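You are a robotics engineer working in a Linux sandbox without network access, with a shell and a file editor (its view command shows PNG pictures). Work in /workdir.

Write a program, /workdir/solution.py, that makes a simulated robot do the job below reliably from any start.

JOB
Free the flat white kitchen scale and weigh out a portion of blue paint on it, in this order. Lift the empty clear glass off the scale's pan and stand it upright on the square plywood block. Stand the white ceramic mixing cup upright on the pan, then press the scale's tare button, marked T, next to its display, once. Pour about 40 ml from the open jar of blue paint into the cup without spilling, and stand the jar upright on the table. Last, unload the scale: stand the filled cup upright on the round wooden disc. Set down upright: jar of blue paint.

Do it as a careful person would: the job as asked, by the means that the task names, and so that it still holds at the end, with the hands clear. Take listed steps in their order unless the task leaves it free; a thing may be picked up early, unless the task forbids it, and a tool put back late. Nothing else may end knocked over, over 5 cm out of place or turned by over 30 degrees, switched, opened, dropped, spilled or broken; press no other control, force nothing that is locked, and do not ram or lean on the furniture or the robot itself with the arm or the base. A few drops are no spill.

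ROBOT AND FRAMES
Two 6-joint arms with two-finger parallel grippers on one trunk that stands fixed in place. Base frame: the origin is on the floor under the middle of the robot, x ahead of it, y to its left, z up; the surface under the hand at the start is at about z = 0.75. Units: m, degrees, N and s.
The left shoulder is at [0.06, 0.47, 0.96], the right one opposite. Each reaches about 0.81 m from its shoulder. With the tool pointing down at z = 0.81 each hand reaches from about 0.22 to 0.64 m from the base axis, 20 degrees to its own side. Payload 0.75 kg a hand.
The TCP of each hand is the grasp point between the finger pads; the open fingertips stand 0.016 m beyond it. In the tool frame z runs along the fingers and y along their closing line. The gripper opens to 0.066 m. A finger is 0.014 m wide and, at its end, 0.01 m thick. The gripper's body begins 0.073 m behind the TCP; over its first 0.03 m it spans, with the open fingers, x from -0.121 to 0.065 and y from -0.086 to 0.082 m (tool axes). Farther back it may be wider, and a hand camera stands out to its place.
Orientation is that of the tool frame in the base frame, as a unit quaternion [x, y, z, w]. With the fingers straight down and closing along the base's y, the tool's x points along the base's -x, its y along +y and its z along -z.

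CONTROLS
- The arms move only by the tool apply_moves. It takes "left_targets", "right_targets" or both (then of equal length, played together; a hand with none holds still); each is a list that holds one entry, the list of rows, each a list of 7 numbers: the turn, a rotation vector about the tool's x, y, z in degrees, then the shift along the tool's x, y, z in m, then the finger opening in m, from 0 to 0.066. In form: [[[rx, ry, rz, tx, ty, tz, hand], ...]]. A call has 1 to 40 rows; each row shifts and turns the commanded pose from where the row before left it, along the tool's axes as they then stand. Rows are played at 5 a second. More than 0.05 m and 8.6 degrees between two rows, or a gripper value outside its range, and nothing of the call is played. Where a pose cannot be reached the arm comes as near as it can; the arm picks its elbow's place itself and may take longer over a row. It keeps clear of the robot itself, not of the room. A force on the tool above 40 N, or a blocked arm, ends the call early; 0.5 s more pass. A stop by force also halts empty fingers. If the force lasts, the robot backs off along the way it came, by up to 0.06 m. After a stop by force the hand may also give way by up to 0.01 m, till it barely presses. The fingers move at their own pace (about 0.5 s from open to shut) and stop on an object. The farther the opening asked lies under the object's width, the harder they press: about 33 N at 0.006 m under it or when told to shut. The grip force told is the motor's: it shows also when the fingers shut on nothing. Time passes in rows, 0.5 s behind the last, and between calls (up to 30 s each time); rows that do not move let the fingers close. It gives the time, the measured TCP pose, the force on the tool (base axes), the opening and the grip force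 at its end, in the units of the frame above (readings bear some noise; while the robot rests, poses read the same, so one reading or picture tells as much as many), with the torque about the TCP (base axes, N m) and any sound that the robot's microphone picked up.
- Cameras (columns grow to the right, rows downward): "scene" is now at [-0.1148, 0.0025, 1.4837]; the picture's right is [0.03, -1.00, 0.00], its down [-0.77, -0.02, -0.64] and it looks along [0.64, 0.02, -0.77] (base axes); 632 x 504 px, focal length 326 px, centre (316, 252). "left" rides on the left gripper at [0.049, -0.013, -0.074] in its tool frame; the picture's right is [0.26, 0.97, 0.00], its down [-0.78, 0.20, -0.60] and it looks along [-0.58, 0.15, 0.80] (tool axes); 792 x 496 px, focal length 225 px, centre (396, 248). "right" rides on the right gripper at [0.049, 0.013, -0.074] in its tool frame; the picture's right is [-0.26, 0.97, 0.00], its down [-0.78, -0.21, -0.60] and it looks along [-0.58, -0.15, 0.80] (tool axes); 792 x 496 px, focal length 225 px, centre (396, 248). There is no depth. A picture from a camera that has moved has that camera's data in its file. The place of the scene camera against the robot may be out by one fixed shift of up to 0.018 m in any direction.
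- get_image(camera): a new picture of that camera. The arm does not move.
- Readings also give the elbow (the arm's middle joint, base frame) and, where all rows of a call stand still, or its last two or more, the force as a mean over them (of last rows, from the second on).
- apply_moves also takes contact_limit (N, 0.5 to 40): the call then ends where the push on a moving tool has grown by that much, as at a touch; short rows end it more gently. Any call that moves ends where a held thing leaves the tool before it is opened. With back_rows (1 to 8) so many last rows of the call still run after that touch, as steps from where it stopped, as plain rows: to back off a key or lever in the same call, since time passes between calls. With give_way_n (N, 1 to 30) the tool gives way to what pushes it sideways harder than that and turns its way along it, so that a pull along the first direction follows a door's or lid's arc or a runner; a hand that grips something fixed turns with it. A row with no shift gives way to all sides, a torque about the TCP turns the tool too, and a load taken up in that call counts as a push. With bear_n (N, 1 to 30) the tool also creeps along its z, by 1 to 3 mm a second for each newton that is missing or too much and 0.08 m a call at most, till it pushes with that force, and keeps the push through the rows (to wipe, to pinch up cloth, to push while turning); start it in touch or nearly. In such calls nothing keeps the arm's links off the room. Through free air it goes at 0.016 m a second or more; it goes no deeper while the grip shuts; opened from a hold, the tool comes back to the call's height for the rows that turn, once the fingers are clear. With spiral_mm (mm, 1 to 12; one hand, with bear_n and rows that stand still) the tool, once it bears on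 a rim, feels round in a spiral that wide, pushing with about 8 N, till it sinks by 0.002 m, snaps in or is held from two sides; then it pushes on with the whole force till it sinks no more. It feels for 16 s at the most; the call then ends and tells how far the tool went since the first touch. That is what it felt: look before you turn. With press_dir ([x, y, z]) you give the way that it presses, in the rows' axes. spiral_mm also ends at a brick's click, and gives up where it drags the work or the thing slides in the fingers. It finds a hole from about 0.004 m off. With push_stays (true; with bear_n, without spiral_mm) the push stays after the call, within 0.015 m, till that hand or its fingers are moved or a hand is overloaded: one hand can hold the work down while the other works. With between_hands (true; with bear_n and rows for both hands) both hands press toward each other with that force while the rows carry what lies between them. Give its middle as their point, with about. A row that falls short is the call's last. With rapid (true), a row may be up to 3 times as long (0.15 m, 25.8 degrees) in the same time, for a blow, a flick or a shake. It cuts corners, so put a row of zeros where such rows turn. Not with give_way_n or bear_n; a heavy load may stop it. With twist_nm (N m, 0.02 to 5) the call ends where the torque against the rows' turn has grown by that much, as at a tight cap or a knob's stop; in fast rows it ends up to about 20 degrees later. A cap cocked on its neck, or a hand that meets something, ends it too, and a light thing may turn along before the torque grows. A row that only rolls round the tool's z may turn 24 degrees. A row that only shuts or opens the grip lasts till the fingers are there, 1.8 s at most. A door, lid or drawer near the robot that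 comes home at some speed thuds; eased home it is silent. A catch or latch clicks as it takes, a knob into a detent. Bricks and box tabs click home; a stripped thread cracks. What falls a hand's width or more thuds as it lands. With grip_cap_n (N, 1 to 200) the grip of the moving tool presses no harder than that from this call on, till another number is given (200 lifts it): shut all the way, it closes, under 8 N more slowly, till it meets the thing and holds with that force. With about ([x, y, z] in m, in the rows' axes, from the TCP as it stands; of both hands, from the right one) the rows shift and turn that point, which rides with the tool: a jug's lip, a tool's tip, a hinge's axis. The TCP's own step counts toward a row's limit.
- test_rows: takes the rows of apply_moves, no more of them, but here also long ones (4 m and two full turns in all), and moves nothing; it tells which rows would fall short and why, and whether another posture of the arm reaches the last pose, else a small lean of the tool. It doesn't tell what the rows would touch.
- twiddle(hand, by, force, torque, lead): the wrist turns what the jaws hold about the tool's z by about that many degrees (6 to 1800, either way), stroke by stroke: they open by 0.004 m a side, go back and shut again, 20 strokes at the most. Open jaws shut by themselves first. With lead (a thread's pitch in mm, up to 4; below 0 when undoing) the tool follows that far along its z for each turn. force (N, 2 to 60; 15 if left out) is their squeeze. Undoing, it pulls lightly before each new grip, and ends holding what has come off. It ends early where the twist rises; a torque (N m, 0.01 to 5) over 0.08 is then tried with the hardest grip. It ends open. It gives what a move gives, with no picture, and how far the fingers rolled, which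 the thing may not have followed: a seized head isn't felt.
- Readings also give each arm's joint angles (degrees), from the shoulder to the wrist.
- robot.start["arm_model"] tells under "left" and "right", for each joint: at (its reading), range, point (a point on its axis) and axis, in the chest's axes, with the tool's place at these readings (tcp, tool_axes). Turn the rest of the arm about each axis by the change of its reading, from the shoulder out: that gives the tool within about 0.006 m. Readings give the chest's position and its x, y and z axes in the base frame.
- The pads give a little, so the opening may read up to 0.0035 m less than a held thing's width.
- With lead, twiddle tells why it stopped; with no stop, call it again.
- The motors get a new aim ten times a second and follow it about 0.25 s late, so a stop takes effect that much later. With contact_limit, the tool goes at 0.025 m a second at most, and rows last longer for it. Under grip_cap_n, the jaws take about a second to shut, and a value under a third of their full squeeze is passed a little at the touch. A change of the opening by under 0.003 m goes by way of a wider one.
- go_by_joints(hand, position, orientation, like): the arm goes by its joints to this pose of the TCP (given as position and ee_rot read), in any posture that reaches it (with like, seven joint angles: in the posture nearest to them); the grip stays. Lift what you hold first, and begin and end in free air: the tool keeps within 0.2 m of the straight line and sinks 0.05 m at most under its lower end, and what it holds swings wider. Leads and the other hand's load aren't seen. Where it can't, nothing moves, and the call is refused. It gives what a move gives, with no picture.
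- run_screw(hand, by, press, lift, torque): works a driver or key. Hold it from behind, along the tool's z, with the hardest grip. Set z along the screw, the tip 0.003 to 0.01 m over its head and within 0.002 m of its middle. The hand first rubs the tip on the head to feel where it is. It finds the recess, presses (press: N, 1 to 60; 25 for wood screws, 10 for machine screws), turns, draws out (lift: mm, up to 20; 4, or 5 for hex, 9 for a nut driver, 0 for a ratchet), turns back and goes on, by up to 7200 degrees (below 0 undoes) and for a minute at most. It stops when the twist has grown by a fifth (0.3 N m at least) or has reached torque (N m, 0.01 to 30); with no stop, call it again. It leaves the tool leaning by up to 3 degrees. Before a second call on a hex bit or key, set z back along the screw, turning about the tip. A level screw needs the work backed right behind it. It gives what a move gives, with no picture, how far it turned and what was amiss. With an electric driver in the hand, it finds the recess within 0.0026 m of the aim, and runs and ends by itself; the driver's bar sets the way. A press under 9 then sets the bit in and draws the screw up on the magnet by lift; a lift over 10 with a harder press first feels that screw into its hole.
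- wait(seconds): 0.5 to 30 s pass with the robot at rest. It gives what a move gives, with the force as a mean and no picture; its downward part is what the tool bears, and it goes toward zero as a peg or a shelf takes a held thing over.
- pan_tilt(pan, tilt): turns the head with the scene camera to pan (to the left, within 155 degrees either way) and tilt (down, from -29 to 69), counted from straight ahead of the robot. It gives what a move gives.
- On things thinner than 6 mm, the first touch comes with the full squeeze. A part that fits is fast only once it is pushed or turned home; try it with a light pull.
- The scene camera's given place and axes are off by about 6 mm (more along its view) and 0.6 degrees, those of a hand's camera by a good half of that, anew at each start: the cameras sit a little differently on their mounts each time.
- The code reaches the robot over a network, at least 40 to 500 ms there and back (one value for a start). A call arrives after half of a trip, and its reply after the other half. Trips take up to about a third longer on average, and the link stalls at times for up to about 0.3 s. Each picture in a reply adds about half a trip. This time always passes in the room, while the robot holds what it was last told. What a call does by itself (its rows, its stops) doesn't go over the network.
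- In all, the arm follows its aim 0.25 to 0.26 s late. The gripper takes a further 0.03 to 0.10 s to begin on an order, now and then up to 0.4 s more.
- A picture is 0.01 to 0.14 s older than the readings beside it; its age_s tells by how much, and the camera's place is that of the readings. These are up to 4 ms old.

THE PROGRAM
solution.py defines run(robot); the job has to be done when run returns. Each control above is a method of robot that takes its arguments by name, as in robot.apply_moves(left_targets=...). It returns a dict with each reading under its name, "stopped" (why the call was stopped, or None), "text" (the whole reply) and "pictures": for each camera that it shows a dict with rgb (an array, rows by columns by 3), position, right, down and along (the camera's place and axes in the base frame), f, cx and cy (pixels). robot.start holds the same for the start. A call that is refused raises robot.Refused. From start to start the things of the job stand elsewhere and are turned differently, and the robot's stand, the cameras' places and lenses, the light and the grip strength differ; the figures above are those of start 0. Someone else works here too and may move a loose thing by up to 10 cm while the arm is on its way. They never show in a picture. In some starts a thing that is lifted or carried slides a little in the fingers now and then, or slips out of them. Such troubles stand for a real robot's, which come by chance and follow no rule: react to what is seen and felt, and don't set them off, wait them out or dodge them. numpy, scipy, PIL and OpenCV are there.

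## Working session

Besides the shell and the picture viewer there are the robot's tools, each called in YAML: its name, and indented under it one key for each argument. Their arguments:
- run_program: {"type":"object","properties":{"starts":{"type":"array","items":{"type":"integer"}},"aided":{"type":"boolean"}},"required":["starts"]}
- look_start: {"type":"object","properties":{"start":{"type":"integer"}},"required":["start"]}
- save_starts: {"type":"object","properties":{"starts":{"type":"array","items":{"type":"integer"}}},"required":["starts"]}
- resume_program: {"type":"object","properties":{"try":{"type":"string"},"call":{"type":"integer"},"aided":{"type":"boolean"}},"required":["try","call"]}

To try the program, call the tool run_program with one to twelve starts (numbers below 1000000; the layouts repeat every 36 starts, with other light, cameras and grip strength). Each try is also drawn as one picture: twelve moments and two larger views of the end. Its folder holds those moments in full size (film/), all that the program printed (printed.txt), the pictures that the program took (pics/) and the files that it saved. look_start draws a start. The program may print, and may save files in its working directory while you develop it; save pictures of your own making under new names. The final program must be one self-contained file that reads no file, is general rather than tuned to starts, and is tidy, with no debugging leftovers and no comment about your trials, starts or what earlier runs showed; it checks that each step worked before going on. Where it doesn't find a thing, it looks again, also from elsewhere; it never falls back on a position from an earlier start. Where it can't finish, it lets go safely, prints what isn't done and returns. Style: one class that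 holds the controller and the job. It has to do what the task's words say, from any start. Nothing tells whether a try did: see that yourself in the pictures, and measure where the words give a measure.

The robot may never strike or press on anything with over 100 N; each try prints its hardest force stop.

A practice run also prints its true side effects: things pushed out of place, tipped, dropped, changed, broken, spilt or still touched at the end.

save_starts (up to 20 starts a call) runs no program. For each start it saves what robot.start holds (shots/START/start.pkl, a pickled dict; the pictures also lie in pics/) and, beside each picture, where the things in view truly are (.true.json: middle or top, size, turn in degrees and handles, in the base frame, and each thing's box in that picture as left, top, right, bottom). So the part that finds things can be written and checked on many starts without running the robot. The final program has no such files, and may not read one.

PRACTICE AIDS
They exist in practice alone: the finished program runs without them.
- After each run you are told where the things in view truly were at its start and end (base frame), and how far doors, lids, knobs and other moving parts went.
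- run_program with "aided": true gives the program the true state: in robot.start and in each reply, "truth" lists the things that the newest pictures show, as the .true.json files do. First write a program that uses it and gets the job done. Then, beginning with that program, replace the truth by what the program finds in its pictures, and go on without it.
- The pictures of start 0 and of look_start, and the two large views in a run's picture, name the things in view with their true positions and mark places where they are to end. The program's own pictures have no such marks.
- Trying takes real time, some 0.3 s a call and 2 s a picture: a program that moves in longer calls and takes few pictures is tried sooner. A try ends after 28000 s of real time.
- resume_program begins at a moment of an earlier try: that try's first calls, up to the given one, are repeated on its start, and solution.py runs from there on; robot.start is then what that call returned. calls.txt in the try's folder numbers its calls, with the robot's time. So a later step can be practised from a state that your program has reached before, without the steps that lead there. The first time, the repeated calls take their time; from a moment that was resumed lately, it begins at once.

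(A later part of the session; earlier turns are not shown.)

```bash
cd /workdir; cmp job.py solution.py && echo same; wc -l solution.py; sed -n 1,330p solution.py
```

```text
same
1172 solution.py
"""Frees the kitchen scale, tares it with the mixing cup and weighs out blue paint."""
from collections import Counter
from itertools import product
from types import SimpleNamespace

import cv2
import numpy as np
from scipy.ndimage import gaussian_filter, grey_closing, map_coordinates, maximum_filter
from scipy.spatial.distance import cdist
from scipy.spatial.transform import Rotation

PORTION_ML, PAINT_G_PER_ML = 40.0, 1.3
PORTION_G = PORTION_ML * PAINT_G_PER_ML
TABLE = 0.75
UP = np.array([0.0, 0.0, 1.0])
OPEN = 0.066

# The arms: shoulders, link lengths, the elbow's built-in bend and the joint ranges that are used.
SHOULDER = {"left": np.array([0.06, 0.47, 0.96]), "right": np.array([0.06, -0.47, 0.96])}
UPPER_ARM, FOREARM, HAND, BEND = 0.3059, 0.300, 0.1997, 11.3
JOINT_MIN = np.array([-120.0, -40.0, 29.0, -105.0, 10.0, -160.0])
JOINT_MAX = np.array([120.0, 67.5, 156.0, 105.0, 120.0, 160.0])
DECK_EDGE, DECK_TOP = 0.17, 0.85
# The robot keeps this hull round its fingers off its own deck (tool axes).
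HULL = np.array([(np.interp(z, (-0.068, -0.05), (0.033, 0.02)), y, z)
                 for y in (-0.065, 0.065) for z in np.linspace(-0.068, 0.016, 8)])
PARK = {"left": np.array([0.30, 0.55, 1.02]), "right": np.array([0.30, -0.50, 1.02])}
LEANS = (-15, 0, 10, 20, 30, 38, 45)
TILTS = (0, 25, 50, 75)

# Each thing as an upright prism: half sides of its core, rounding radius and height.
SHAPE = {
    "scale": (0.073, 0.098, 0.012, 0.018),
    "block": (0.050, 0.050, 0.0, 0.018),
    "disc": (0.0, 0.0, 0.050, 0.009),
    "jar": (0.0, 0.0, 0.0275, 0.062),
    "glass": (0.0, 0.0, 0.025, 0.058),
    "cup": (0.0, 0.0, 0.037, 0.053),
}
SUPPORTS = ("scale", "block", "disc")
ROOM = {"scale": 0.03, "block": 0.022, "disc": 0.018}
MOUTH = {"jar": 0.0243, "glass": 0.0239, "cup": 0.0335}
# The scale's parts, from the middle of its foot.
PAN = np.array([0.0, 0.018, 0.018])
BUTTON = np.array([0.055, -0.086, 0.021])
DISPLAY = np.array([0.0, -0.0862, 0.0185])
DISPLAY_HALF = (0.0298, 0.0117)

# How a thing is held: the TCP's height over its foot and distance from its axis, the wall's slope,
# the opening for the approach and the range of openings that mean a hold. The cup is wider than
# the gripper, so its wall is pinched, and once it is filled only above the paint.
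GRIP = {
    "glass": dict(height=0.032, aside=0.0, slope=0.0, opening=OPEN, hold=(0.040, 0.054)),
    "jar": dict(height=0.038, aside=0.0, slope=0.0, opening=OPEN, hold=(0.047, 0.058)),
    "cup": dict(height=0.037, aside=0.032, slope=9.0, opening=0.036, hold=(0.001, 0.010)),
    "filled cup": dict(height=0.048, aside=0.034, slope=9.0, opening=0.036, hold=(0.001, 0.010)),
}

# The display's digits, row by row, as ink from 0 to 9.
GLYPHS = {
    "0": "00234210 03788840 17844882 39700693 49600594 49600594 49600594 39600693 18833881 04878830 00245300",
    "1": "00245200 03799400 16799400 03159300 00059300 00069300 00069300 00069300 01279511 26788764 14333331",
    "2": "01455220 16999861 29954893 14300793 00003981 00038940 00488400 04972000 39952222 59977884 23333442",
    "3": "00354410 15999961 38844993 13201793 00036961 00179930 00035772 13100694 49722794 27988971 01355410",
    "4": "00003430 00027950 00168950 00466850 03733850 16502850 58414962 68768985 23335972 00003850 00001310",
    "5": "03434331 17876651 18831110 29821100 29966751 27754893 02100595 02000595 37512793 16878850 01444300",
    "6": "00243410 02787861 07852551 29610100 39745520 49965872 49710694 39600595 28831794 03777961 00245410",
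    "7": "14444451 38878994 13324882 00004850 00028720 00069500 00398100 00595000 00793000 01782000 00220000",
    "8": "01355420 16988872 29933894 29701793 16855871 05878860 28722684 59500596 49612794 16877861 01344310",
    "9": "01232210 15766750 39832771 59600683 49601794 27855894 03554794 00100682 14523871 04778730 00344200",
    " ": "0000 0000 0000 0000 0000 0000 0000 0000 0000 0000 0000",
}


def turn(axis, degrees):
    """Rotation matrix about the x (0), y (1) or z (2) axis."""
    c, s = np.cos(np.radians(degrees)), np.sin(np.radians(degrees))
    i, j = (axis + 1) % 3, (axis + 2) % 3
    matrix = np.eye(3)
    matrix[i, i], matrix[i, j], matrix[j, i], matrix[j, j] = c, -s, s, c
    return matrix


def from_vector(degrees):
    return Rotation.from_rotvec(degrees, degrees=True).as_matrix()


def to_vector(matrix):
    return Rotation.from_matrix(matrix).as_rotvec(degrees=True)


def attitude(heading, lean, slope=0.0):
    """Tool axes pointing down, leant forward along the heading and sloped to its left."""
    return turn(2, heading) @ turn(0, slope) @ turn(1, -lean) @ np.diag([-1.0, 1.0, -1.0])


def ring(count):
    angles = np.arange(count) * 2 * np.pi / count
    return np.stack([np.cos(angles), np.sin(angles), np.zeros(count)], axis=1)


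def rectangle(half_x, half_y, count):
    """Points along a rectangle's sides, and the outward direction at each."""
    outward = np.repeat(ring(4), count, axis=0)
    along = np.tile(np.linspace(-0.8, 0.8, count), 4)[:, None] * np.cross(UP, outward)
    return (outward + along) * [half_x, half_y, 0.0], outward


def grid(xs, ys, step, z=TABLE):
    return np.stack(np.meshgrid(np.arange(*xs, step), np.arange(*ys, step), [z]), -1).reshape(-1, 3)


def project(camera, points):
    local = (points - camera["position"]) @ camera["axes"]
    return local[..., :2] / np.maximum(local[..., 2:], 1e-3) * camera["f"] + camera["centre"]


def sample(image, pixels, order=1, outside=0.0):
    return map_coordinates(image, [pixels[..., 1] - 0.5, pixels[..., 0] - 0.5], order=order, cval=outside)


class PaintWeigher:
    """Controller and job.

    A Kalman filter holds the places of the things together with the errors of the cameras and of
    the joint readings; outlines matched in each picture update it. Poses are pairs of a position
    and a rotation matrix, and are true poses unless they are called readings or commands.
    """

    def __init__(self, robot):
        self.robot = robot
        self.reply = robot.start
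        self.command = {hand: self.reading(hand) for hand in SHOULDER}
        self.lag = {hand: np.array([[0.15, 0.4, 0.5, 0.1, 0.0, 0.2], [-0.15, -1.6, -0.2, -0.3, -0.4, -0.2]])
                    for hand in SHOULDER}
        self.opening = dict.fromkeys(SHOULDER, OPEN)
        self.parked = dict.fromkeys(SHOULDER, False)
        self.mount = {hand: np.zeros(3) for hand in SHOULDER}
        self.lens = {}
        self.oriented = set()
        self.floor = {}
        self.upright = set()
        self.overview = None
        self.pressed = False
        self.poured = 0
        self.held = None
        self.troubles = Counter()
        self.spread = {name: [0.03, 0.03, 10.0] for name in SHAPE}
        self.spread["scene"] = [0.010] * 3 + [0.6] * 3
        for hand in SHOULDER:
            self.spread[hand + " joints"] = [1.2, 0.8, 0.8, 3.0, 3.0, 4.0]
            self.spread[hand + " camera"] = [0.0005] * 3 + [0.3] * 3
            self.spread[hand + " play"] = [0.0015] * 3 + [0.5] * 3
        ends = np.cumsum([len(spread) for spread in self.spread.values()])
        self.at = {key: slice(end - len(self.spread[key]), end) for key, end in zip(self.spread, ends)}
        self.state = np.zeros(ends[-1])
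        self.covariance = np.diag(np.concatenate(list(self.spread.values())) ** 2)

    # ---- Kinematics ----

    @staticmethod
    def joints(hand, pose):
        """Joint angles for a pose, elbow up; a pose too far away gives the stretched arm."""
        wrist = pose[0] - HAND * pose[1][:, 2] - SHOULDER[hand]
        span = min(np.linalg.norm(wrist), UPPER_ARM + FOREARM - 1e-6)
        waist = np.degrees(np.arctan2(wrist[1], wrist[0]))
        slant = np.degrees(np.arctan2(np.hypot(*wrist[:2]), wrist[2]))
        upper = slant - np.degrees(np.arccos((UPPER_ARM**2 + span**2 - FOREARM**2) / (2 * UPPER_ARM * span)))
        fore = slant + np.degrees(np.arccos((FOREARM**2 + span**2 - UPPER_ARM**2) / (2 * FOREARM * span)))
        m = (turn(2, waist) @ turn(1, fore)).T @ pose[1]
        twist = np.arctan2(m[1, 2], m[0, 2]), np.arccos(np.clip(m[2, 2], -1, 1)), np.arctan2(m[2, 1], -m[2, 0])
        return np.array([waist, upper - BEND, fore - upper + BEND, *np.degrees(twist)])

    @staticmethod
    def forward(hand, q):
        upper, fore = turn(2, q[0]) @ turn(1, q[1] + BEND), turn(2, q[0]) @ turn(1, q[1] + q[2])
        tool = fore @ turn(2, q[3]) @ turn(1, q[4]) @ turn(2, q[5])
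        return SHOULDER[hand] + UPPER_ARM * upper[:, 2] + FOREARM * fore[:, 2] + HAND * tool[:, 2], tool

    def reading(self, hand):
        return np.array(self.reply[hand + "_position"]), Rotation.from_quat(self.reply[hand + "_ee_rot"]).as_matrix()

    def corrected(self, hand, pose, state, sign=1):
        """The true pose for a reading, or with sign -1 the reading for a true pose."""
        q, play = self.joints(hand, pose), sign * state[self.at[hand + " play"]]
        position, axes = self.forward(hand, q + sign * state[self.at[hand + " joints"]])
        return pose[0] + position - self.forward(hand, q)[0] + play[:3], from_vector(play[3:]) @ axes

    def pose(self, hand):
        return self.corrected(hand, self.reading(hand), self.state)

    def leeway(self, hand, pose):
        """Degrees left to the nearest end of a joint's range; negative where the pose can't be taken."""
        q = self.joints(hand, pose) - self.state[self.at[hand + " joints"]]
        return min((q - JOINT_MIN).min(), (JOINT_MAX - q).min())

    @staticmethod
    def bearing(hand, point):
        return np.degrees(np.arctan2(point[1] - SHOULDER[hand][1], point[0] - SHOULDER[hand][0]))

    def between(self, hand, start, end, fractions):
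        """Poses on an arc round the shoulder, which keeps what is held upright, or else by the joints."""
        if not self.held and np.linalg.norm(end[0] - start[0]) > 0.15:
            first, last = self.joints(hand, start), self.joints(hand, end)
            return [self.forward(hand, first + t * (last - first)) for t in fractions]
        swing = self.bearing(hand, end[0]) - self.bearing(hand, start[0])
        first, last = start[0] - SHOULDER[hand], turn(2, -swing) @ (end[0] - SHOULDER[hand])
        twist = to_vector(turn(2, -swing) @ end[1] @ start[1].T)
        return [(SHOULDER[hand] + turn(2, t * swing) @ (first + t * (last - first)),
                 turn(2, t * swing) @ from_vector(t * twist) @ start[1]) for t in fractions]

    # ---- The map ----

    def place(self, name, local=(0.0, 0.0, 0.0)):
        """Base coordinates of points given from the middle of a thing's foot."""
        x, y, yaw = self.state[self.at[name]]
        return np.asarray(local) @ turn(2, yaw).T + [x, y, self.floor[name]]

    def seat(self, support):
        """Where a thing is to stand on a support."""
        return self.place(support, PAN if support == "scale" else SHAPE[support][3] * UP)

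    def margin(self, name, points):
        """Level distance of points from a thing's side, negative within it."""
        local = (points - self.place(name)) @ turn(2, self.state[self.at[name]][2])
        beyond = np.abs(local[..., :2]) - SHAPE[name][:2]
        return np.linalg.norm(np.maximum(beyond, 0), axis=-1) + np.minimum(beyond.max(axis=-1), 0) - SHAPE[name][2]

    def ground(self, points):
        """Height of the surface that a vessel would stand on at each point."""
        height = np.full(points.shape[:-1], TABLE)
        for name in SUPPORTS:
            if name in self.floor:
                height[self.margin(name, points) < 0] = TABLE + SHAPE[name][3]
        return height

    def loosen(self, key, kept=0.0):
        """Lets the filter forget a part of its state, all but the share that is kept."""
        part = self.at[key]
        self.state[part] *= kept
        self.covariance[part] *= kept
        self.covariance[:, part] *= kept
        self.covariance[part, part] += (1 - kept**2) * np.diag(np.square(self.spread[key]))

    def enter(self, name, spot):
        """Puts a thing on the map anew at x, y and yaw."""
        self.loosen(name)
        self.upright.discard(name)
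        self.state[self.at[name]] = spot
        self.floor[name] = TABLE if name in SUPPORTS else float(self.ground(np.array([spot]))[0])

    def clearance(self, points, ignore=()):
        """Least distance of points from the deck and from the things on the map."""
        gaps = [(points[..., 0] - DECK_EDGE, points[..., 2] - DECK_TOP)]
        gaps += [(self.margin(name, points), points[..., 2] - floor - SHAPE[name][3])
                 for name, floor in self.floor.items() if name not in ignore]
        return min((np.hypot(np.maximum(a, 0), np.maximum(b, 0)) + np.minimum(np.maximum(a, b), 0)).min()
                   for a, b in gaps)

    @staticmethod
    def gripper(pose, opening):
        """Points on the gripper's body and fingers."""
        body = list(product(np.linspace(-0.121, 0.065, 10), np.linspace(-0.086, 0.086, 9), (-0.073, -0.103)))
        fingers = [(0.0, side * (opening / 2 + out), z) for side in (-1, 1)
                   for out, z in ((0.006, 0.016), (0.016, -0.005), (0.026, -0.025), (0.04, -0.045))]
        return np.array(body + fingers) @ pose[1].T + pose[0]

    def load(self, pose):
        """Points round the foot and the rim of the held thing, with the tool at this pose."""
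        _, _, radius, height = SHAPE[self.held["name"]]
        local = np.vstack([radius * ring(12), radius * ring(12) + height * UP])
        return (local @ self.held["axes"].T + self.held["foot"]) @ pose[1].T + pose[0]

    # ---- Seeing ----

    def view(self, name):
        """A new picture, with the channels in which outlines are sought."""
        picture = self.robot.get_image(camera=name)["pictures"][name]
        return self.prepare(name, picture)

    def prepare(self, name, picture):
        rgb = gaussian_filter(picture["rgb"].astype(np.float32), (0.6, 0.6, 0))
        log = np.log(rgb + 8)
        view = dict(name=name, rgb=rgb, f=picture["f"], centre=np.array([picture["cx"], picture["cy"]]),
                    position=np.array(picture["position"]),
                    axes=np.array([picture["right"], picture["down"], picture["along"]]).T,
                    red=log[..., 0], wood=log[..., 2] - log[..., 0], line=log[..., 1],
                    shade=np.maximum(log.mean(axis=2), log[..., 2] - 0.15))
        bright = rgb.max(axis=2)
        size = 5 if name == "scene" else 11
        dark = cv2.morphologyEx((bright < 0.4 * np.percentile(bright, 85)).astype(np.uint8), cv2.MORPH_OPEN,
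                                np.ones((size, size), np.uint8))
        labels = cv2.connectedComponents(dark)[1]
        outer = np.concatenate([labels[0], labels[-1], labels[:, 0], labels[:, -1]])
        hidden = np.isin(labels, outer[outer > 0]).astype(np.uint8)
        hidden[[0, -1]] = hidden[:, [0, -1]] = 1
        view["robot"] = cv2.dilate(hidden, np.ones((size, size), np.uint8))
        if name in SHOULDER:
            view["reading"] = self.reading(name)
        if self.held and self.held["name"] != "glass":
            outline = project(self.camera(view, self.state), self.load(self.pose(self.held["hand"])))
            cv2.fillConvexPoly(hidden, cv2.convexHull(np.clip(outline, -5000, 5000).astype(np.int32)), 1)
        view["hidden"] = cv2.dilate(hidden, np.ones((size, size), np.uint8))
        slope = cv2.morphologyEx(view["line"], cv2.MORPH_GRADIENT, np.ones((3, 3)))
        view["rough"] = np.uint8(slope > 0.15) & (1 - view["hidden"])
        table = project(self.camera(view, self.state), grid((0.2, 0.7), (-0.3, 0.45), 0.01))
        table = table[sample(view["hidden"], table, 0, 1) == 0].astype(int)
        white = np.percentile(rgb[table[:, 1], table[:, 0]], 75, axis=0) if len(table) else 255
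        view["tint"] = np.moveaxis(rgb / white, 2, 0)
        return view

    def camera(self, view, state):
        """The camera of a picture, corrected by the errors in the state."""
        name, position, axes = view["name"], view["position"], view["axes"]
        if name == "scene":
            error = state[self.at["scene"]]
            return dict(view, position=position + error[:3], axes=from_vector(error[3:]) @ axes)
        error = state[self.at[name + " camera"]]
        read, true = view["reading"], self.corrected(name, view["reading"], state)
        mount = read[1].T @ (position - read[0]) + self.mount[name] + error[:3]
        return dict(view, position=true[0] + true[1] @ mount, axes=true[1] @ from_vector(error[3:]) @ read[1].T @ axes)

    @staticmethod
    def outlines(name, eye):
        """A thing's outlines as a camera sees them.

        Each has points, outward directions, the height of the side below them, a channel, the contrast
        that counts as clear (negative where the inside is the brighter) and the width of its edge.
        """
        half_x, half_y, radius, height = SHAPE[name]
```

```bash
cd /workdir; sed -n 330,760p solution.py
```

```text
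        half_x, half_y, radius, height = SHAPE[name]

        def outline(points, outward, channel, contrast, side=0.0, width=0.001):
            return SimpleNamespace(points=points, outward=outward, channel=channel, contrast=contrast,
                                   side=side, width=width)

        if name == "scale":
            sides, outward = rectangle(*DISPLAY_HALF, 8)
            return [outline(sides + DISPLAY, outward, "red", 0.10),
                    outline(0.008 * ring(12) + BUTTON, ring(12), "red", 0.25, side=0.003)]
        if name == "block":
            sides, outward = rectangle(half_x, half_y, 8)
            return [outline(sides + height * UP, outward, "wood", 0.12, side=height)]
        if name == "disc":
            return [outline(radius * ring(32) + height * UP, ring(32), "wood", 0.10, side=height)]
        mouth = MOUTH[name] * ring(32) + height * UP
        if name == "cup":
            rim = outline(radius * ring(32) + (height - 0.0015) * UP, ring(32), "red", -0.03)
            return [outline(mouth, ring(32), "shade", 0.10, width=0.003)] + [rim] * (eye != "scene")
        return [outline(mouth, ring(32), *(("red", 0.20) if name == "jar" else ("line", 0.10)))]

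    @staticmethod
    def lay_out(camera, outline, feet, yaw):
        """An outline's silhouette for each foot: its points, their pixels, the outward normals and edge widths."""
        points, outward = outline.points @ turn(2, yaw).T + feet[..., None, :], outline.outward @ turn(2, yaw).T
        points[..., 2] -= outline.side * (((camera["position"] - points) * outward).sum(axis=-1) > 0)
        pixels = project(camera, points)
        tangent = project(camera, points + 1e-3 * np.cross(UP, outward)) - pixels
        normals = tangent[..., ::-1] * [-1, 1] / (np.linalg.norm(tangent, axis=-1, keepdims=True) + 1e-9)
        widths = outline.width * camera["f"] / np.linalg.norm(points - camera["position"], axis=-1)
        return points, pixels, normals, widths

    @staticmethod
    def response(view, channel, pixels, normals, width=1.0):
        """How much darker the inside of an edge is than its outside, or a line than both its sides."""
        image = view[channel]
        if channel == "line":
            sides = [sample(image, pixels + side * (width + 1.5) * normals) for side in (-1, 1)]
            return np.minimum(*sides) - sample(image, pixels)
        return sample(image, pixels + width * normals) - sample(image, pixels - width * normals)

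    def match(self, camera, name, feet, yaw, share):
        """For each foot, how well the thing's outlines fit the picture, up to 1 where a share of them shows."""
        scores = []
        for outline in self.outlines(name, camera["name"]):
            _, pixels, normals, widths = self.lay_out(camera, outline, feet, yaw)
            shown = sample(camera["hidden"], pixels, 0, 1) == 0
            strength = self.response(camera, outline.channel, pixels, normals, np.maximum(1.3, widths)[..., None])
            total = (np.clip(strength / outline.contrast, -0.5, 1.2) * shown).sum(axis=-1)
            scores.append(total / np.maximum(shown.sum(axis=-1), share * shown.shape[-1]))
        return np.mean(scores, axis=0) / 1.2

    @staticmethod
    def likely(camera, name, feet):
        """Which feet show the thing's colours; for the scale they stand for its button's foot."""
        red, green, blue = camera["tint"]
        wood, paint, dark = red > 1.07 * blue, blue > 2.1 * green, blue < 0.3
        grey = (blue < 0.9) & (red > 0.6 * blue) & ~wood & ~dark

        def share(mask, radius, height=SHAPE[name][3]):
            pixels = project(camera, feet[:, None] + radius * np.vstack([0.8 * ring(8), 0.35 * ring(4)]) + height * UP)
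            shown = sample(camera["hidden"], pixels, 0, 1) == 0
            return (sample(mask.astype(np.uint8), pixels, 0) * shown).sum(axis=1) / np.maximum(shown.sum(axis=1), 2)

        if name == "scale":
            return (share(red < 0.7, 0.006, BUTTON[2]) > 0.4) & (share(red > 0.7, 0.045) > 0.55)
        if name in SUPPORTS:
            return share(wood, 0.055) > 0.5
        if name == "glass":
            return share(red < 0.5, MOUTH[name]) < 0.3
        painted, plain = share(paint, MOUTH[name]), share(grey, MOUTH[name])
        if name == "jar":
            return (painted > 0.15) & (plain > 0.05)
        return (plain > 0.3) & (painted + plain > 0.55)

    def grain(self, camera, point):
        """The spacing of trial places that suits a camera's distance from a point."""
        return max(1.2 * (point - camera["position"]) @ camera["axes"][:, 2] / camera["f"], 0.001)

    def calm(self, camera, name, feet, yaw):
        """For each foot, how free of edges the picture is round the thing, and within it if it is the cup."""
        spread = (0.009, 0.014) if name == "scale" else (-0.022, -0.011, 0.02, 0.03) if name == "cup" else (0.02, 0.03)
        points = np.vstack([outline.points + distance * outline.outward
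                            for outline in self.outlines(name, "scene") for distance in spread])
        return 1 - sample(camera["rough"], project(camera, points @ turn(2, yaw).T + feet[:, None]), 0).mean(axis=1)

    def best(self, camera, name, feet, yaws, pivot, wary=False):
        """The best fit of a thing with a pivot point over one of these feet: score, and x, y and yaw."""
        fits = [(0.0, None)]
        for yaw in yaws if len(feet) else []:
            turned = feet - turn(2, yaw) @ (pivot * [1, 1, 0])
            scores = self.match(camera, name, turned, yaw, 0.9 if wary else 0.7)
            if wary:
                scores *= np.minimum(self.calm(camera, name, turned, yaw) / 0.85, 1.05) ** 2
                scores *= np.interp(feet[:, 0], (0.5, 0.7), (1.0, 0.75))
            fits.append((scores.max(), np.r_[turned[scores.argmax(), :2], yaw]))
        return max(fits, key=lambda fit: fit[0])

    def track(self, camera, name, gate):
        """The best fit of a thing near its place on the map."""
        pivot = DISPLAY if name == "scale" else np.zeros(3)
        middle, yaw = self.place(name, pivot * [1, 1, 0]), self.state[self.at[name]][2]
        feet = middle + grid((-gate, gate), (-gate, gate), self.grain(camera, middle + SHAPE[name][3] * UP), 0.0)
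        if name in ("block", "disc"):
            feet = feet[self.likely(camera, name, feet)]
        return self.best(camera, name, feet, yaw + np.arange(-2, 3) * gate * 90 if SHAPE[name][0] else [0.0], pivot)

    def search(self, camera, name, seen, anywhere):
        """The best fit of a thing round its last place, else anywhere in reach, apart from those seen."""
        areas = [((0.16, 0.80), (-0.42, 0.60))]
        if name in self.floor or (name == "glass" and "scale" in self.floor):
            x, y, _ = self.place(name) if name in self.floor else self.seat("scale")
            areas = [((x - size, x + size), (y - size, y + size)) for size in (0.04, 0.14)] + areas
        for xs, ys in areas if anywhere else areas[:1]:
            middle = np.array([np.mean(xs), np.mean(ys), TABLE])
            feet = grid(xs, ys, max(0.7 * self.grain(camera, middle), np.ptp(ys) / 450))
            if name not in SUPPORTS:
                feet[:, 2] = self.ground(feet)
            feet = feet[sample(camera["hidden"], project(camera, feet + SHAPE[name][3] * UP), 0, 1) == 0]
            for other in seen:
                if (other in SUPPORTS) == (name in SUPPORTS):
                    feet = feet[self.margin(other, feet) > max(0.015, SHAPE[name][2] - 0.008)]
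            yaws = {"scale": range(-180, 180, 3), "block": range(0, 90, 4)}.get(name, [0])
            fit = self.best(camera, name, feet[self.likely(camera, name, feet)], yaws, BUTTON * (name == "scale"), True)
            if fit[0] > (0.4 if name == "glass" and np.ptp(xs) < 0.1 else 0.55):
                return fit[1]
        return None

    def measure(self, camera, name, spot, reach):
        """Edge points of a thing within some pixels of its outlines at x, y and yaw."""
        foot, offsets, found = np.array([*spot[:2], self.floor[name]]), np.arange(-reach, reach + 0.1, 0.2), []
        for outline in self.outlines(name, camera["name"]):
            points, pixels, normals, widths = self.lay_out(camera, outline, foot, spot[2])
            line = pixels[:, None] + offsets[:, None] * normals[:, None]
            strength = self.response(camera, outline.channel, line, normals[:, None], max(1.0, 0.4 * widths.mean()))
            peak = (strength / outline.contrast).argmax(axis=1)
            pixels = line[np.arange(len(line)), peak]
            good = ((strength / outline.contrast).max(axis=1) > 0.4) & (peak > 0) & (peak < len(offsets) - 1)
            good &= sample(camera["hidden"], pixels, 0, 1) == 0
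            noise = np.hypot(0.8, 0.7 * widths)
            found.append(np.c_[(points - foot) @ turn(2, spot[2]), pixels, normals / noise[:, None]][good])
        return np.vstack(found)

    def fuse(self, view, spots, state):
        """State and covariance after a picture. A thing that disagrees with the rest counts as moved."""
        keys = ["scene"] if view["name"] == "scene" else [view["name"] + s for s in (" joints", " camera", " play")]
        active = np.r_[tuple(self.at[key] for key in keys + list(spots))]
        nudge = 1e-3 * np.concatenate(list(self.spread.values()))
        moved, state = dict.fromkeys(spots, 0.006), state.copy()
        for step, reach in enumerate((4.0, 4.0, 3.0, 2.0, 2.0, 2.0)):
            if step != 1:
                camera = self.camera(view, state)
                edges = {name: self.measure(camera, name, spot if step == 0 else state[self.at[name]], reach)
                         for name, spot in spots.items()}

            def misfit(x):
                camera, parts = self.camera(view, x), []
                for name, edge in edges.items():
                    spot = x[self.at[name]]
                    points = edge[:, :3] @ turn(2, spot[2]).T + [*spot[:2], self.floor[name]]
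                    parts.append(((project(camera, points) - edge[:, 3:5]) * edge[:, 5:]).sum(axis=1))
                return np.concatenate(parts)

            residual = misfit(state)
            jacobian = np.zeros((len(residual), len(state)))
            for i in active:
                jacobian[:, i] = (misfit(state + nudge * (np.arange(len(state)) == i)) - residual) / nudge[i]
            drift = np.zeros(len(state))
            for name in spots:
                drift[self.at[name]] = (moved[name] * np.array([1, 1, 500])) ** 2
            prior = np.linalg.inv(self.covariance + np.diag(drift))
            weights = np.ones(len(residual))
            for _ in range(4):
                covariance = np.linalg.inv(prior + (jacobian.T * weights) @ jacobian)
                change = covariance @ (prior @ (self.state - state) - (jacobian.T * weights) @ residual)
                weights = 1 / (1 + (2 * (residual + jacobian @ change)) ** 2)
            state += change
            shift = drift * (prior @ (state - self.state))
            moved = {name: np.hypot(0.0005, np.linalg.norm(shift[self.at[name]] / [1, 1, 500])) for name in spots}
        return state, covariance

    def look(self, eye, wanted=(), anywhere=False):
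        """Updates the map from a new picture, searching for wanted things that are not in their places."""
        view, state, covariance = self.view(eye), self.state, self.covariance
        for gate in (0.018,) if eye in self.oriented else (0.045, 0.018):
            camera = self.camera(view, state)
            near = [name for name in self.floor
                    if eye == "scene" or np.linalg.norm(self.place(name) - camera["position"]) < 0.43]
            fits = {name: self.track(camera, name, gate) for name in near if name != "glass" or gate < 0.03}
            spots = {name: spot for name, (score, spot) in fits.items() if score > 0.5}
            if spots:
                state, covariance = self.fuse(view, spots, state)
        self.state, self.covariance = state, covariance
        camera, found = self.camera(view, state), {}
        for name in SHAPE:
            lost = name in wanted and name not in spots
            spot = self.search(camera, name, [*spots, *found], anywhere) if lost else None
            if spot is not None:
                self.enter(name, spot)
                found[name] = spot
        if found:
            self.state, self.covariance = self.fuse(view, found, self.state)
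        view["seen"] = {*spots, *found}
        if len(view["seen"]) > 1:
            self.oriented.add(eye)
        if eye == "scene":
            self.overview = view
        else:
            self.upright |= view["seen"]
        return view

    def wall(self, slides):
        """The pattern of edges up the held thing's wall in a new picture, had it slid down by each of these lengths."""
        held, view = self.held, self.view(self.held["hand"])
        name, lens = held["name"], self.lens[held["hand"]]
        _, _, radius, height = SHAPE[name]
        depths = np.arange(-0.002, height + 0.003, 0.001)[:, None, None]
        points = (radius - 0.001 - np.tan(np.radians(GRIP[name]["slope"])) * depths) * ring(60) + (height - depths) * UP
        facing = (((lens["position"] - held["foot"]) @ held["axes"] - points) * ring(60)).sum(axis=-1) > 0.01
        visible = {"glass": True, "jar": facing, "cup": ~facing | (depths[..., 0] < 0.006)}[name]
        pixels = project(lens, (points - slides[:, None, None, None] * UP) @ held["axes"].T + held["foot"])
        edges = np.tanh(np.gradient(sample(view["line"], pixels), axis=1) / 0.08)
        pattern = (edges * visible * (sample(view["robot"], pixels, 0, 1) == 0)).reshape(len(slides), -1)
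        pattern -= pattern.mean(axis=1, keepdims=True)
        return pattern / (np.linalg.norm(pattern, axis=1, keepdims=True) + 1e-6)

    def has_slid(self):
        """Whether the held thing is no longer seen where it sat in the fingers when they closed."""
        slides = np.arange(-0.004, 0.036, 0.001)
        likeness = self.wall(slides) @ self.held["pattern"]
        return likeness.max() < 0.16 or slides[likeness.argmax()] > 0.0095

    def read_display(self, view):
        """The grams that the scale shows in a picture, or None where it can't be read."""
        if "scale" not in view["seen"]:
            return None
        face = grid((-0.029, 0.0292), (-0.00725, 0.012), 0.0005, 0.0).reshape(39, 117, 3)[::-1]
        shade = sample(view["rgb"][..., 1], project(self.camera(view, self.state), self.place("scale", DISPLAY + face)))
        ink = grey_closing(shade, (13, 13)) - shade
        ink /= gaussian_filter(maximum_filter(ink, (39, 17)) + 10, 4)
        glyphs = {sign: np.array([list(row) for row in rows.split()], np.float32) for sign, rows in GLYPHS.items()}
        scores = []
        for grams in range(200):
            text = np.hstack([glyphs[sign] for sign in f"{grams} "])
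            text = cv2.resize(np.pad(text, ((0, 0), ((28 - text.shape[1]) // 2, 0))), None, fx=3, fy=3)
            scores.append(cv2.matchTemplate(ink[:, :text.shape[1] + 9], text, cv2.TM_CCOEFF_NORMED).max())
        second, first = np.sort(scores)[-2:]
        return int(np.argmax(scores)) if first > 0.82 and first - second > 0.015 else None

    def fit_mount(self, hand, view):
        """Finds the hand camera's true place on the gripper from the outlines of the open fingertips."""
        position, axes = view["reading"]
        camera = dict(view, position=axes.T @ (view["position"] - position), axes=axes.T @ view["axes"])
        corners = np.array([[0.011, 0.0087, 0.002], [0.009, 0.0, 0.016], [-0.0014, 0.0, 0.016], [-0.0034, 0.0, 0.002]])
        corners[:, 1] += self.reply[hand + "_width"] / 2
        along = np.repeat(np.diff(corners, axis=0), 6, axis=0)
        points = np.repeat(corners[:3], 6, axis=0) + np.tile(np.linspace(0.2, 0.8, 6), 3)[:, None] * along
        points, along = np.vstack([points, points * [1, -1, 1]]), np.vstack([along, along * [-1, 1, -1]])
        camera["bright"] = view["rgb"].max(axis=2)
        shifts = 0.001 * np.array(list(product(range(-10, 11), repeat=3)))
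        shift = np.zeros(3)
        for width, scale in ((2.0, 1.0), (1.0, 0.12)):
            trials = shift + scale * shifts
            pixels = project(camera, points - trials[:, None])
            tangent = project(camera, points - shift + 1e-3 * along) - project(camera, points - shift)
            normals = tangent[:, ::-1] * [-1, 1] / np.linalg.norm(tangent, axis=1, keepdims=True)
            shift = trials[self.response(camera, "bright", pixels, normals, width).sum(axis=1).argmax()]
        self.mount[hand] = shift
        self.lens[hand] = {key: camera[key] for key in ("axes", "f", "centre")}
        self.lens[hand]["position"] = camera["position"] + shift

    # ---- Moving ----

    def play(self, hand, commands):
        """Sends commanded poses as rows; a call that ends early or falls short is a trouble."""
        rows = np.array([[*to_vector(a[1].T @ b[1]), *(a[1].T @ (b[0] - a[0])), self.opening[hand]]
                         for a, b in zip([self.command[hand], *commands], commands)])
        way = np.linalg.norm(rows[:, :3], axis=1).sum() / 60 + np.linalg.norm(rows[:, 3:6], axis=1).sum() / 0.3
        self.loosen(hand + " play", np.exp(-way))
        self.command[hand], self.parked[hand] = commands[-1], False
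        for first in range(0, len(rows), 40):
            self.reply = self.robot.apply_moves(**{hand + "_targets": [rows[first:first + 40].tolist()]})
            if self.reply["stopped"] or "out of reach" in self.reply["text"]:
                self.command[hand] = self.reading(hand)
                raise RuntimeError(f"the {hand} hand was stopped ({self.reply['stopped'] or 'out of reach'})")
        if self.held and not self.holds():
            raise RuntimeError(f"the {self.held['name']} has left the fingers")

    def move(self, hand, pose, pace=0.5, arch=0.0):
        """Goes to a pose, easing in and out. Each joint's command leads by the lag last seen in that direction."""
        start, goal, lag = self.reading(hand), self.corrected(hand, pose, self.state, -1), self.lag[hand]

        def path(fractions):
            return [(position + arch * np.sin(np.pi * t) * UP, axes)
                    for (position, axes), t in zip(self.between(hand, start, goal, fractions), fractions)]

        def led(lead, way):
            ahead, behind = np.maximum(lag[0] - lead, 0), np.minimum(lag[1] - lead, 0)
            return lead + 0.9 * ((way > 0.02) * ahead + (way < -0.02) * behind)

        probe = path(np.linspace(0, 1, 9))
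        ways = np.diff([self.joints(hand, step) for step in probe], axis=0)
        lead = self.joints(hand, self.command[hand]) - self.joints(hand, start)
        first = led(np.clip(lead, lag[1] - 0.7, lag[0] + 0.7), ways[0])
        last = led(first, ways[-1])
        need = max(max(np.linalg.norm(b[0] - a[0]) / 0.028, np.linalg.norm(to_vector(a[1].T @ b[1])) / 5.0)
                   for a, b in zip(probe, probe[1:]))
        times = np.linspace(0, 1, int(np.ceil(8 * need / pace)) + 2)[1:]
        fractions = times**2 * (3 - 2 * times)
        self.play(hand, [self.forward(hand, self.joints(hand, step) + first + t * (last - first))
                         for step, t in zip(path(fractions), fractions)])
        lead = self.joints(hand, self.command[hand]) - self.joints(hand, self.reading(hand))
        lag += 0.5 * (lead - lag) * [ways[-1] > 0.1, ways[-1] < -0.1]

    def settle(self, hand, pose, tolerance):
        """Moves till the hand is within a level and an upright tolerance of a pose."""
        for _ in range(5):
            self.move(hand, pose, 0.4)
            miss = self.pose(hand)[0] - pose[0]
            if np.hypot(*miss[:2]) < tolerance[0] and abs(miss[2]) < tolerance[1]:
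                return
        if np.linalg.norm(miss) > 0.008:
            raise RuntimeError(f"the {hand} hand does not get to its place")

    def set_fingers(self, hand, opening):
        if opening != self.opening[hand]:
            self.opening[hand] = opening
            self.play(hand, [self.command[hand]] * 2)

    def holds(self):
        low, high = GRIP[self.held["name"]]["hold"]
        return low < self.reply[self.held["hand"] + "_width"] < high

    def body(self, hand, pose):
        """Points on a gripper and on what it holds."""
        points = self.gripper(pose, self.opening[hand])
        return np.vstack([points, self.load(pose)]) if self.held and self.held["hand"] == hand else points

    def travel(self, hand, goal, alone=True):
        """Goes from one free pose to another, over whatever stands between them."""
        if alone:
            self.park("left" if hand == "right" else "right")
        fractions = np.linspace(0.1, 0.9, 13)
        way = np.array([self.body(hand, pose) for pose in self.between(hand, self.pose(hand), goal, fractions)])
        for arch in np.arange(0, 0.07, 0.015):
            if self.clearance(way + arch * np.sin(np.pi * fractions)[:, None, None] * UP) > 0.035:
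                break
        self.move(hand, goal, 0.6 if self.held and self.held["hand"] == hand else 1.0, arch)

    def park(self, hand):
        """Takes a hand out of the way and out of the head camera's view, or with a load back to where it took it."""
        if not self.parked[hand]:
            empty = PARK[hand], attitude(self.bearing(hand, PARK[hand]), 0)
            self.travel(hand, self.held["hover"] if self.held and self.held["hand"] == hand else empty, alone=False)
            self.parked[hand] = True

    def clear_away(self):
        """Parks both hands; the right one first, as it may stand in the left one's way."""
        self.park("right")
        self.park("left")

    def lookout(self, hand, axes, point, distance):
        """The pose with these axes that has a point in the clear part of the hand camera's picture."""
        return point - axes @ (self.lens[hand]["position"] * [1, 0, 1] + distance * np.array([-0.05, 0, 1])), axes

    @staticmethod
    def backed(pose, distance):
        """A pose drawn back, half along the fingers and half straight up."""
        way = UP - pose[1][:, 2]
        return pose[0] + distance * way / np.linalg.norm(way), pose[1]

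    def feel_down(self, hand, pose, push, depth, early=0.0):
        """Lowers the hand onto a pose in small steps, till it stalls and presses with about this force.

        The force counts from what friction alone showed while the hand still ran freely. The steps
        begin higher where the touch may come early.
        """
        self.settle(hand, (pose[0] + (0.036 + early) * UP, pose[1]), (0.003, 0.008))
        self.move(hand, (pose[0] + (0.019 + early) * UP, pose[1]))
        free, stalled = [6.0], 0
        for _ in range(40):
            before, force = self.pose(hand)[0], self.reply[hand + "_ft_force"][2]
            height = before[2] - pose[0][2]
            needed = max(free[-2:]) + push + 3 * (stalled == 1) + 4 * (height > 0.009 + early)
            if force > 17 or (stalled and force > needed):
                return
            if not stalled:
                free.append(force if 2.5 < force < 8 else 6.0)
            if height < -depth:
                break
            astray = (pose[0] - before) * [1, 1, 0]
            drop = 0.005 if height > 0.010 + early or force < 0 else 0.003
            step = 0.5 * astray * (np.linalg.norm(astray) > 0.0015 and not stalled) - drop * UP
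            self.play(hand, [(self.command[hand][0] + step, self.command[hand][1])] * 3)
            stalled = stalled + 1 if before[2] - self.pose(hand)[0][2] < 0.5 * drop else 0
        raise RuntimeError("nothing was felt where it should be")

    # ---- Planning ----

    def grasp(self, name, foot, heading, lean, side):
        """The pose in which a hand holds a thing that stands at this foot."""
        grip = GRIP["filled cup" if name == "cup" and self.poured else name]
        position = foot + grip["height"] * UP + side * grip["aside"] * turn(2, heading)[:, 1]
        return position, attitude(heading, lean, -side * grip["slope"])

    def hover(self, hand, foot, axes):
        """Where a hand stands to look at a thing before it takes it, or at its place before it sets it down."""
        return self.lookout(hand, axes, foot + 0.035 * UP, 0.20)

    def strain(self, hand, poses, gap=1.0):
        """A cost that grows as poses near the ends of the joints' ranges and as a gap to other things closes.

        A nearly straight elbow costs more, since there the joints' friction reads as a large force.
        """
        leeway = min(self.leeway(hand, pose) for pose in poses)
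        gap = min(gap, self.clearance(HULL @ poses[0][1].T + poses[0][0], ignore=SHAPE) - 0.006)
        if leeway < 1 or gap < 0.004:
            return np.inf
        return 4 / leeway + 0.01 / (gap - 0.003) + 0.02 * max(0.0, 52 - self.joints(hand, poses[0])[2])

    def stances(self, name, foot):
        """For each grip (hand, lean and side), the cost and heading of its best way to a thing at this foot."""
        stances = {}
        for grip in product(SHOULDER, LEANS, (1, -1) if GRIP[name]["aside"] else (1,)):
            hand, lean, side = grip
            options = [(np.inf, None)]
            for offset in range(-60, 61, 12) if np.linalg.norm((foot - SHOULDER[hand])[:2]) < 0.78 else []:
                heading = self.bearing(hand, foot) + offset
                pose = self.grasp(name, foot, heading, lean, side)
                poses = [pose, self.backed(pose, 0.055), self.hover(hand, foot, pose[1])]
                if self.strain(hand, poses) < np.inf:
```

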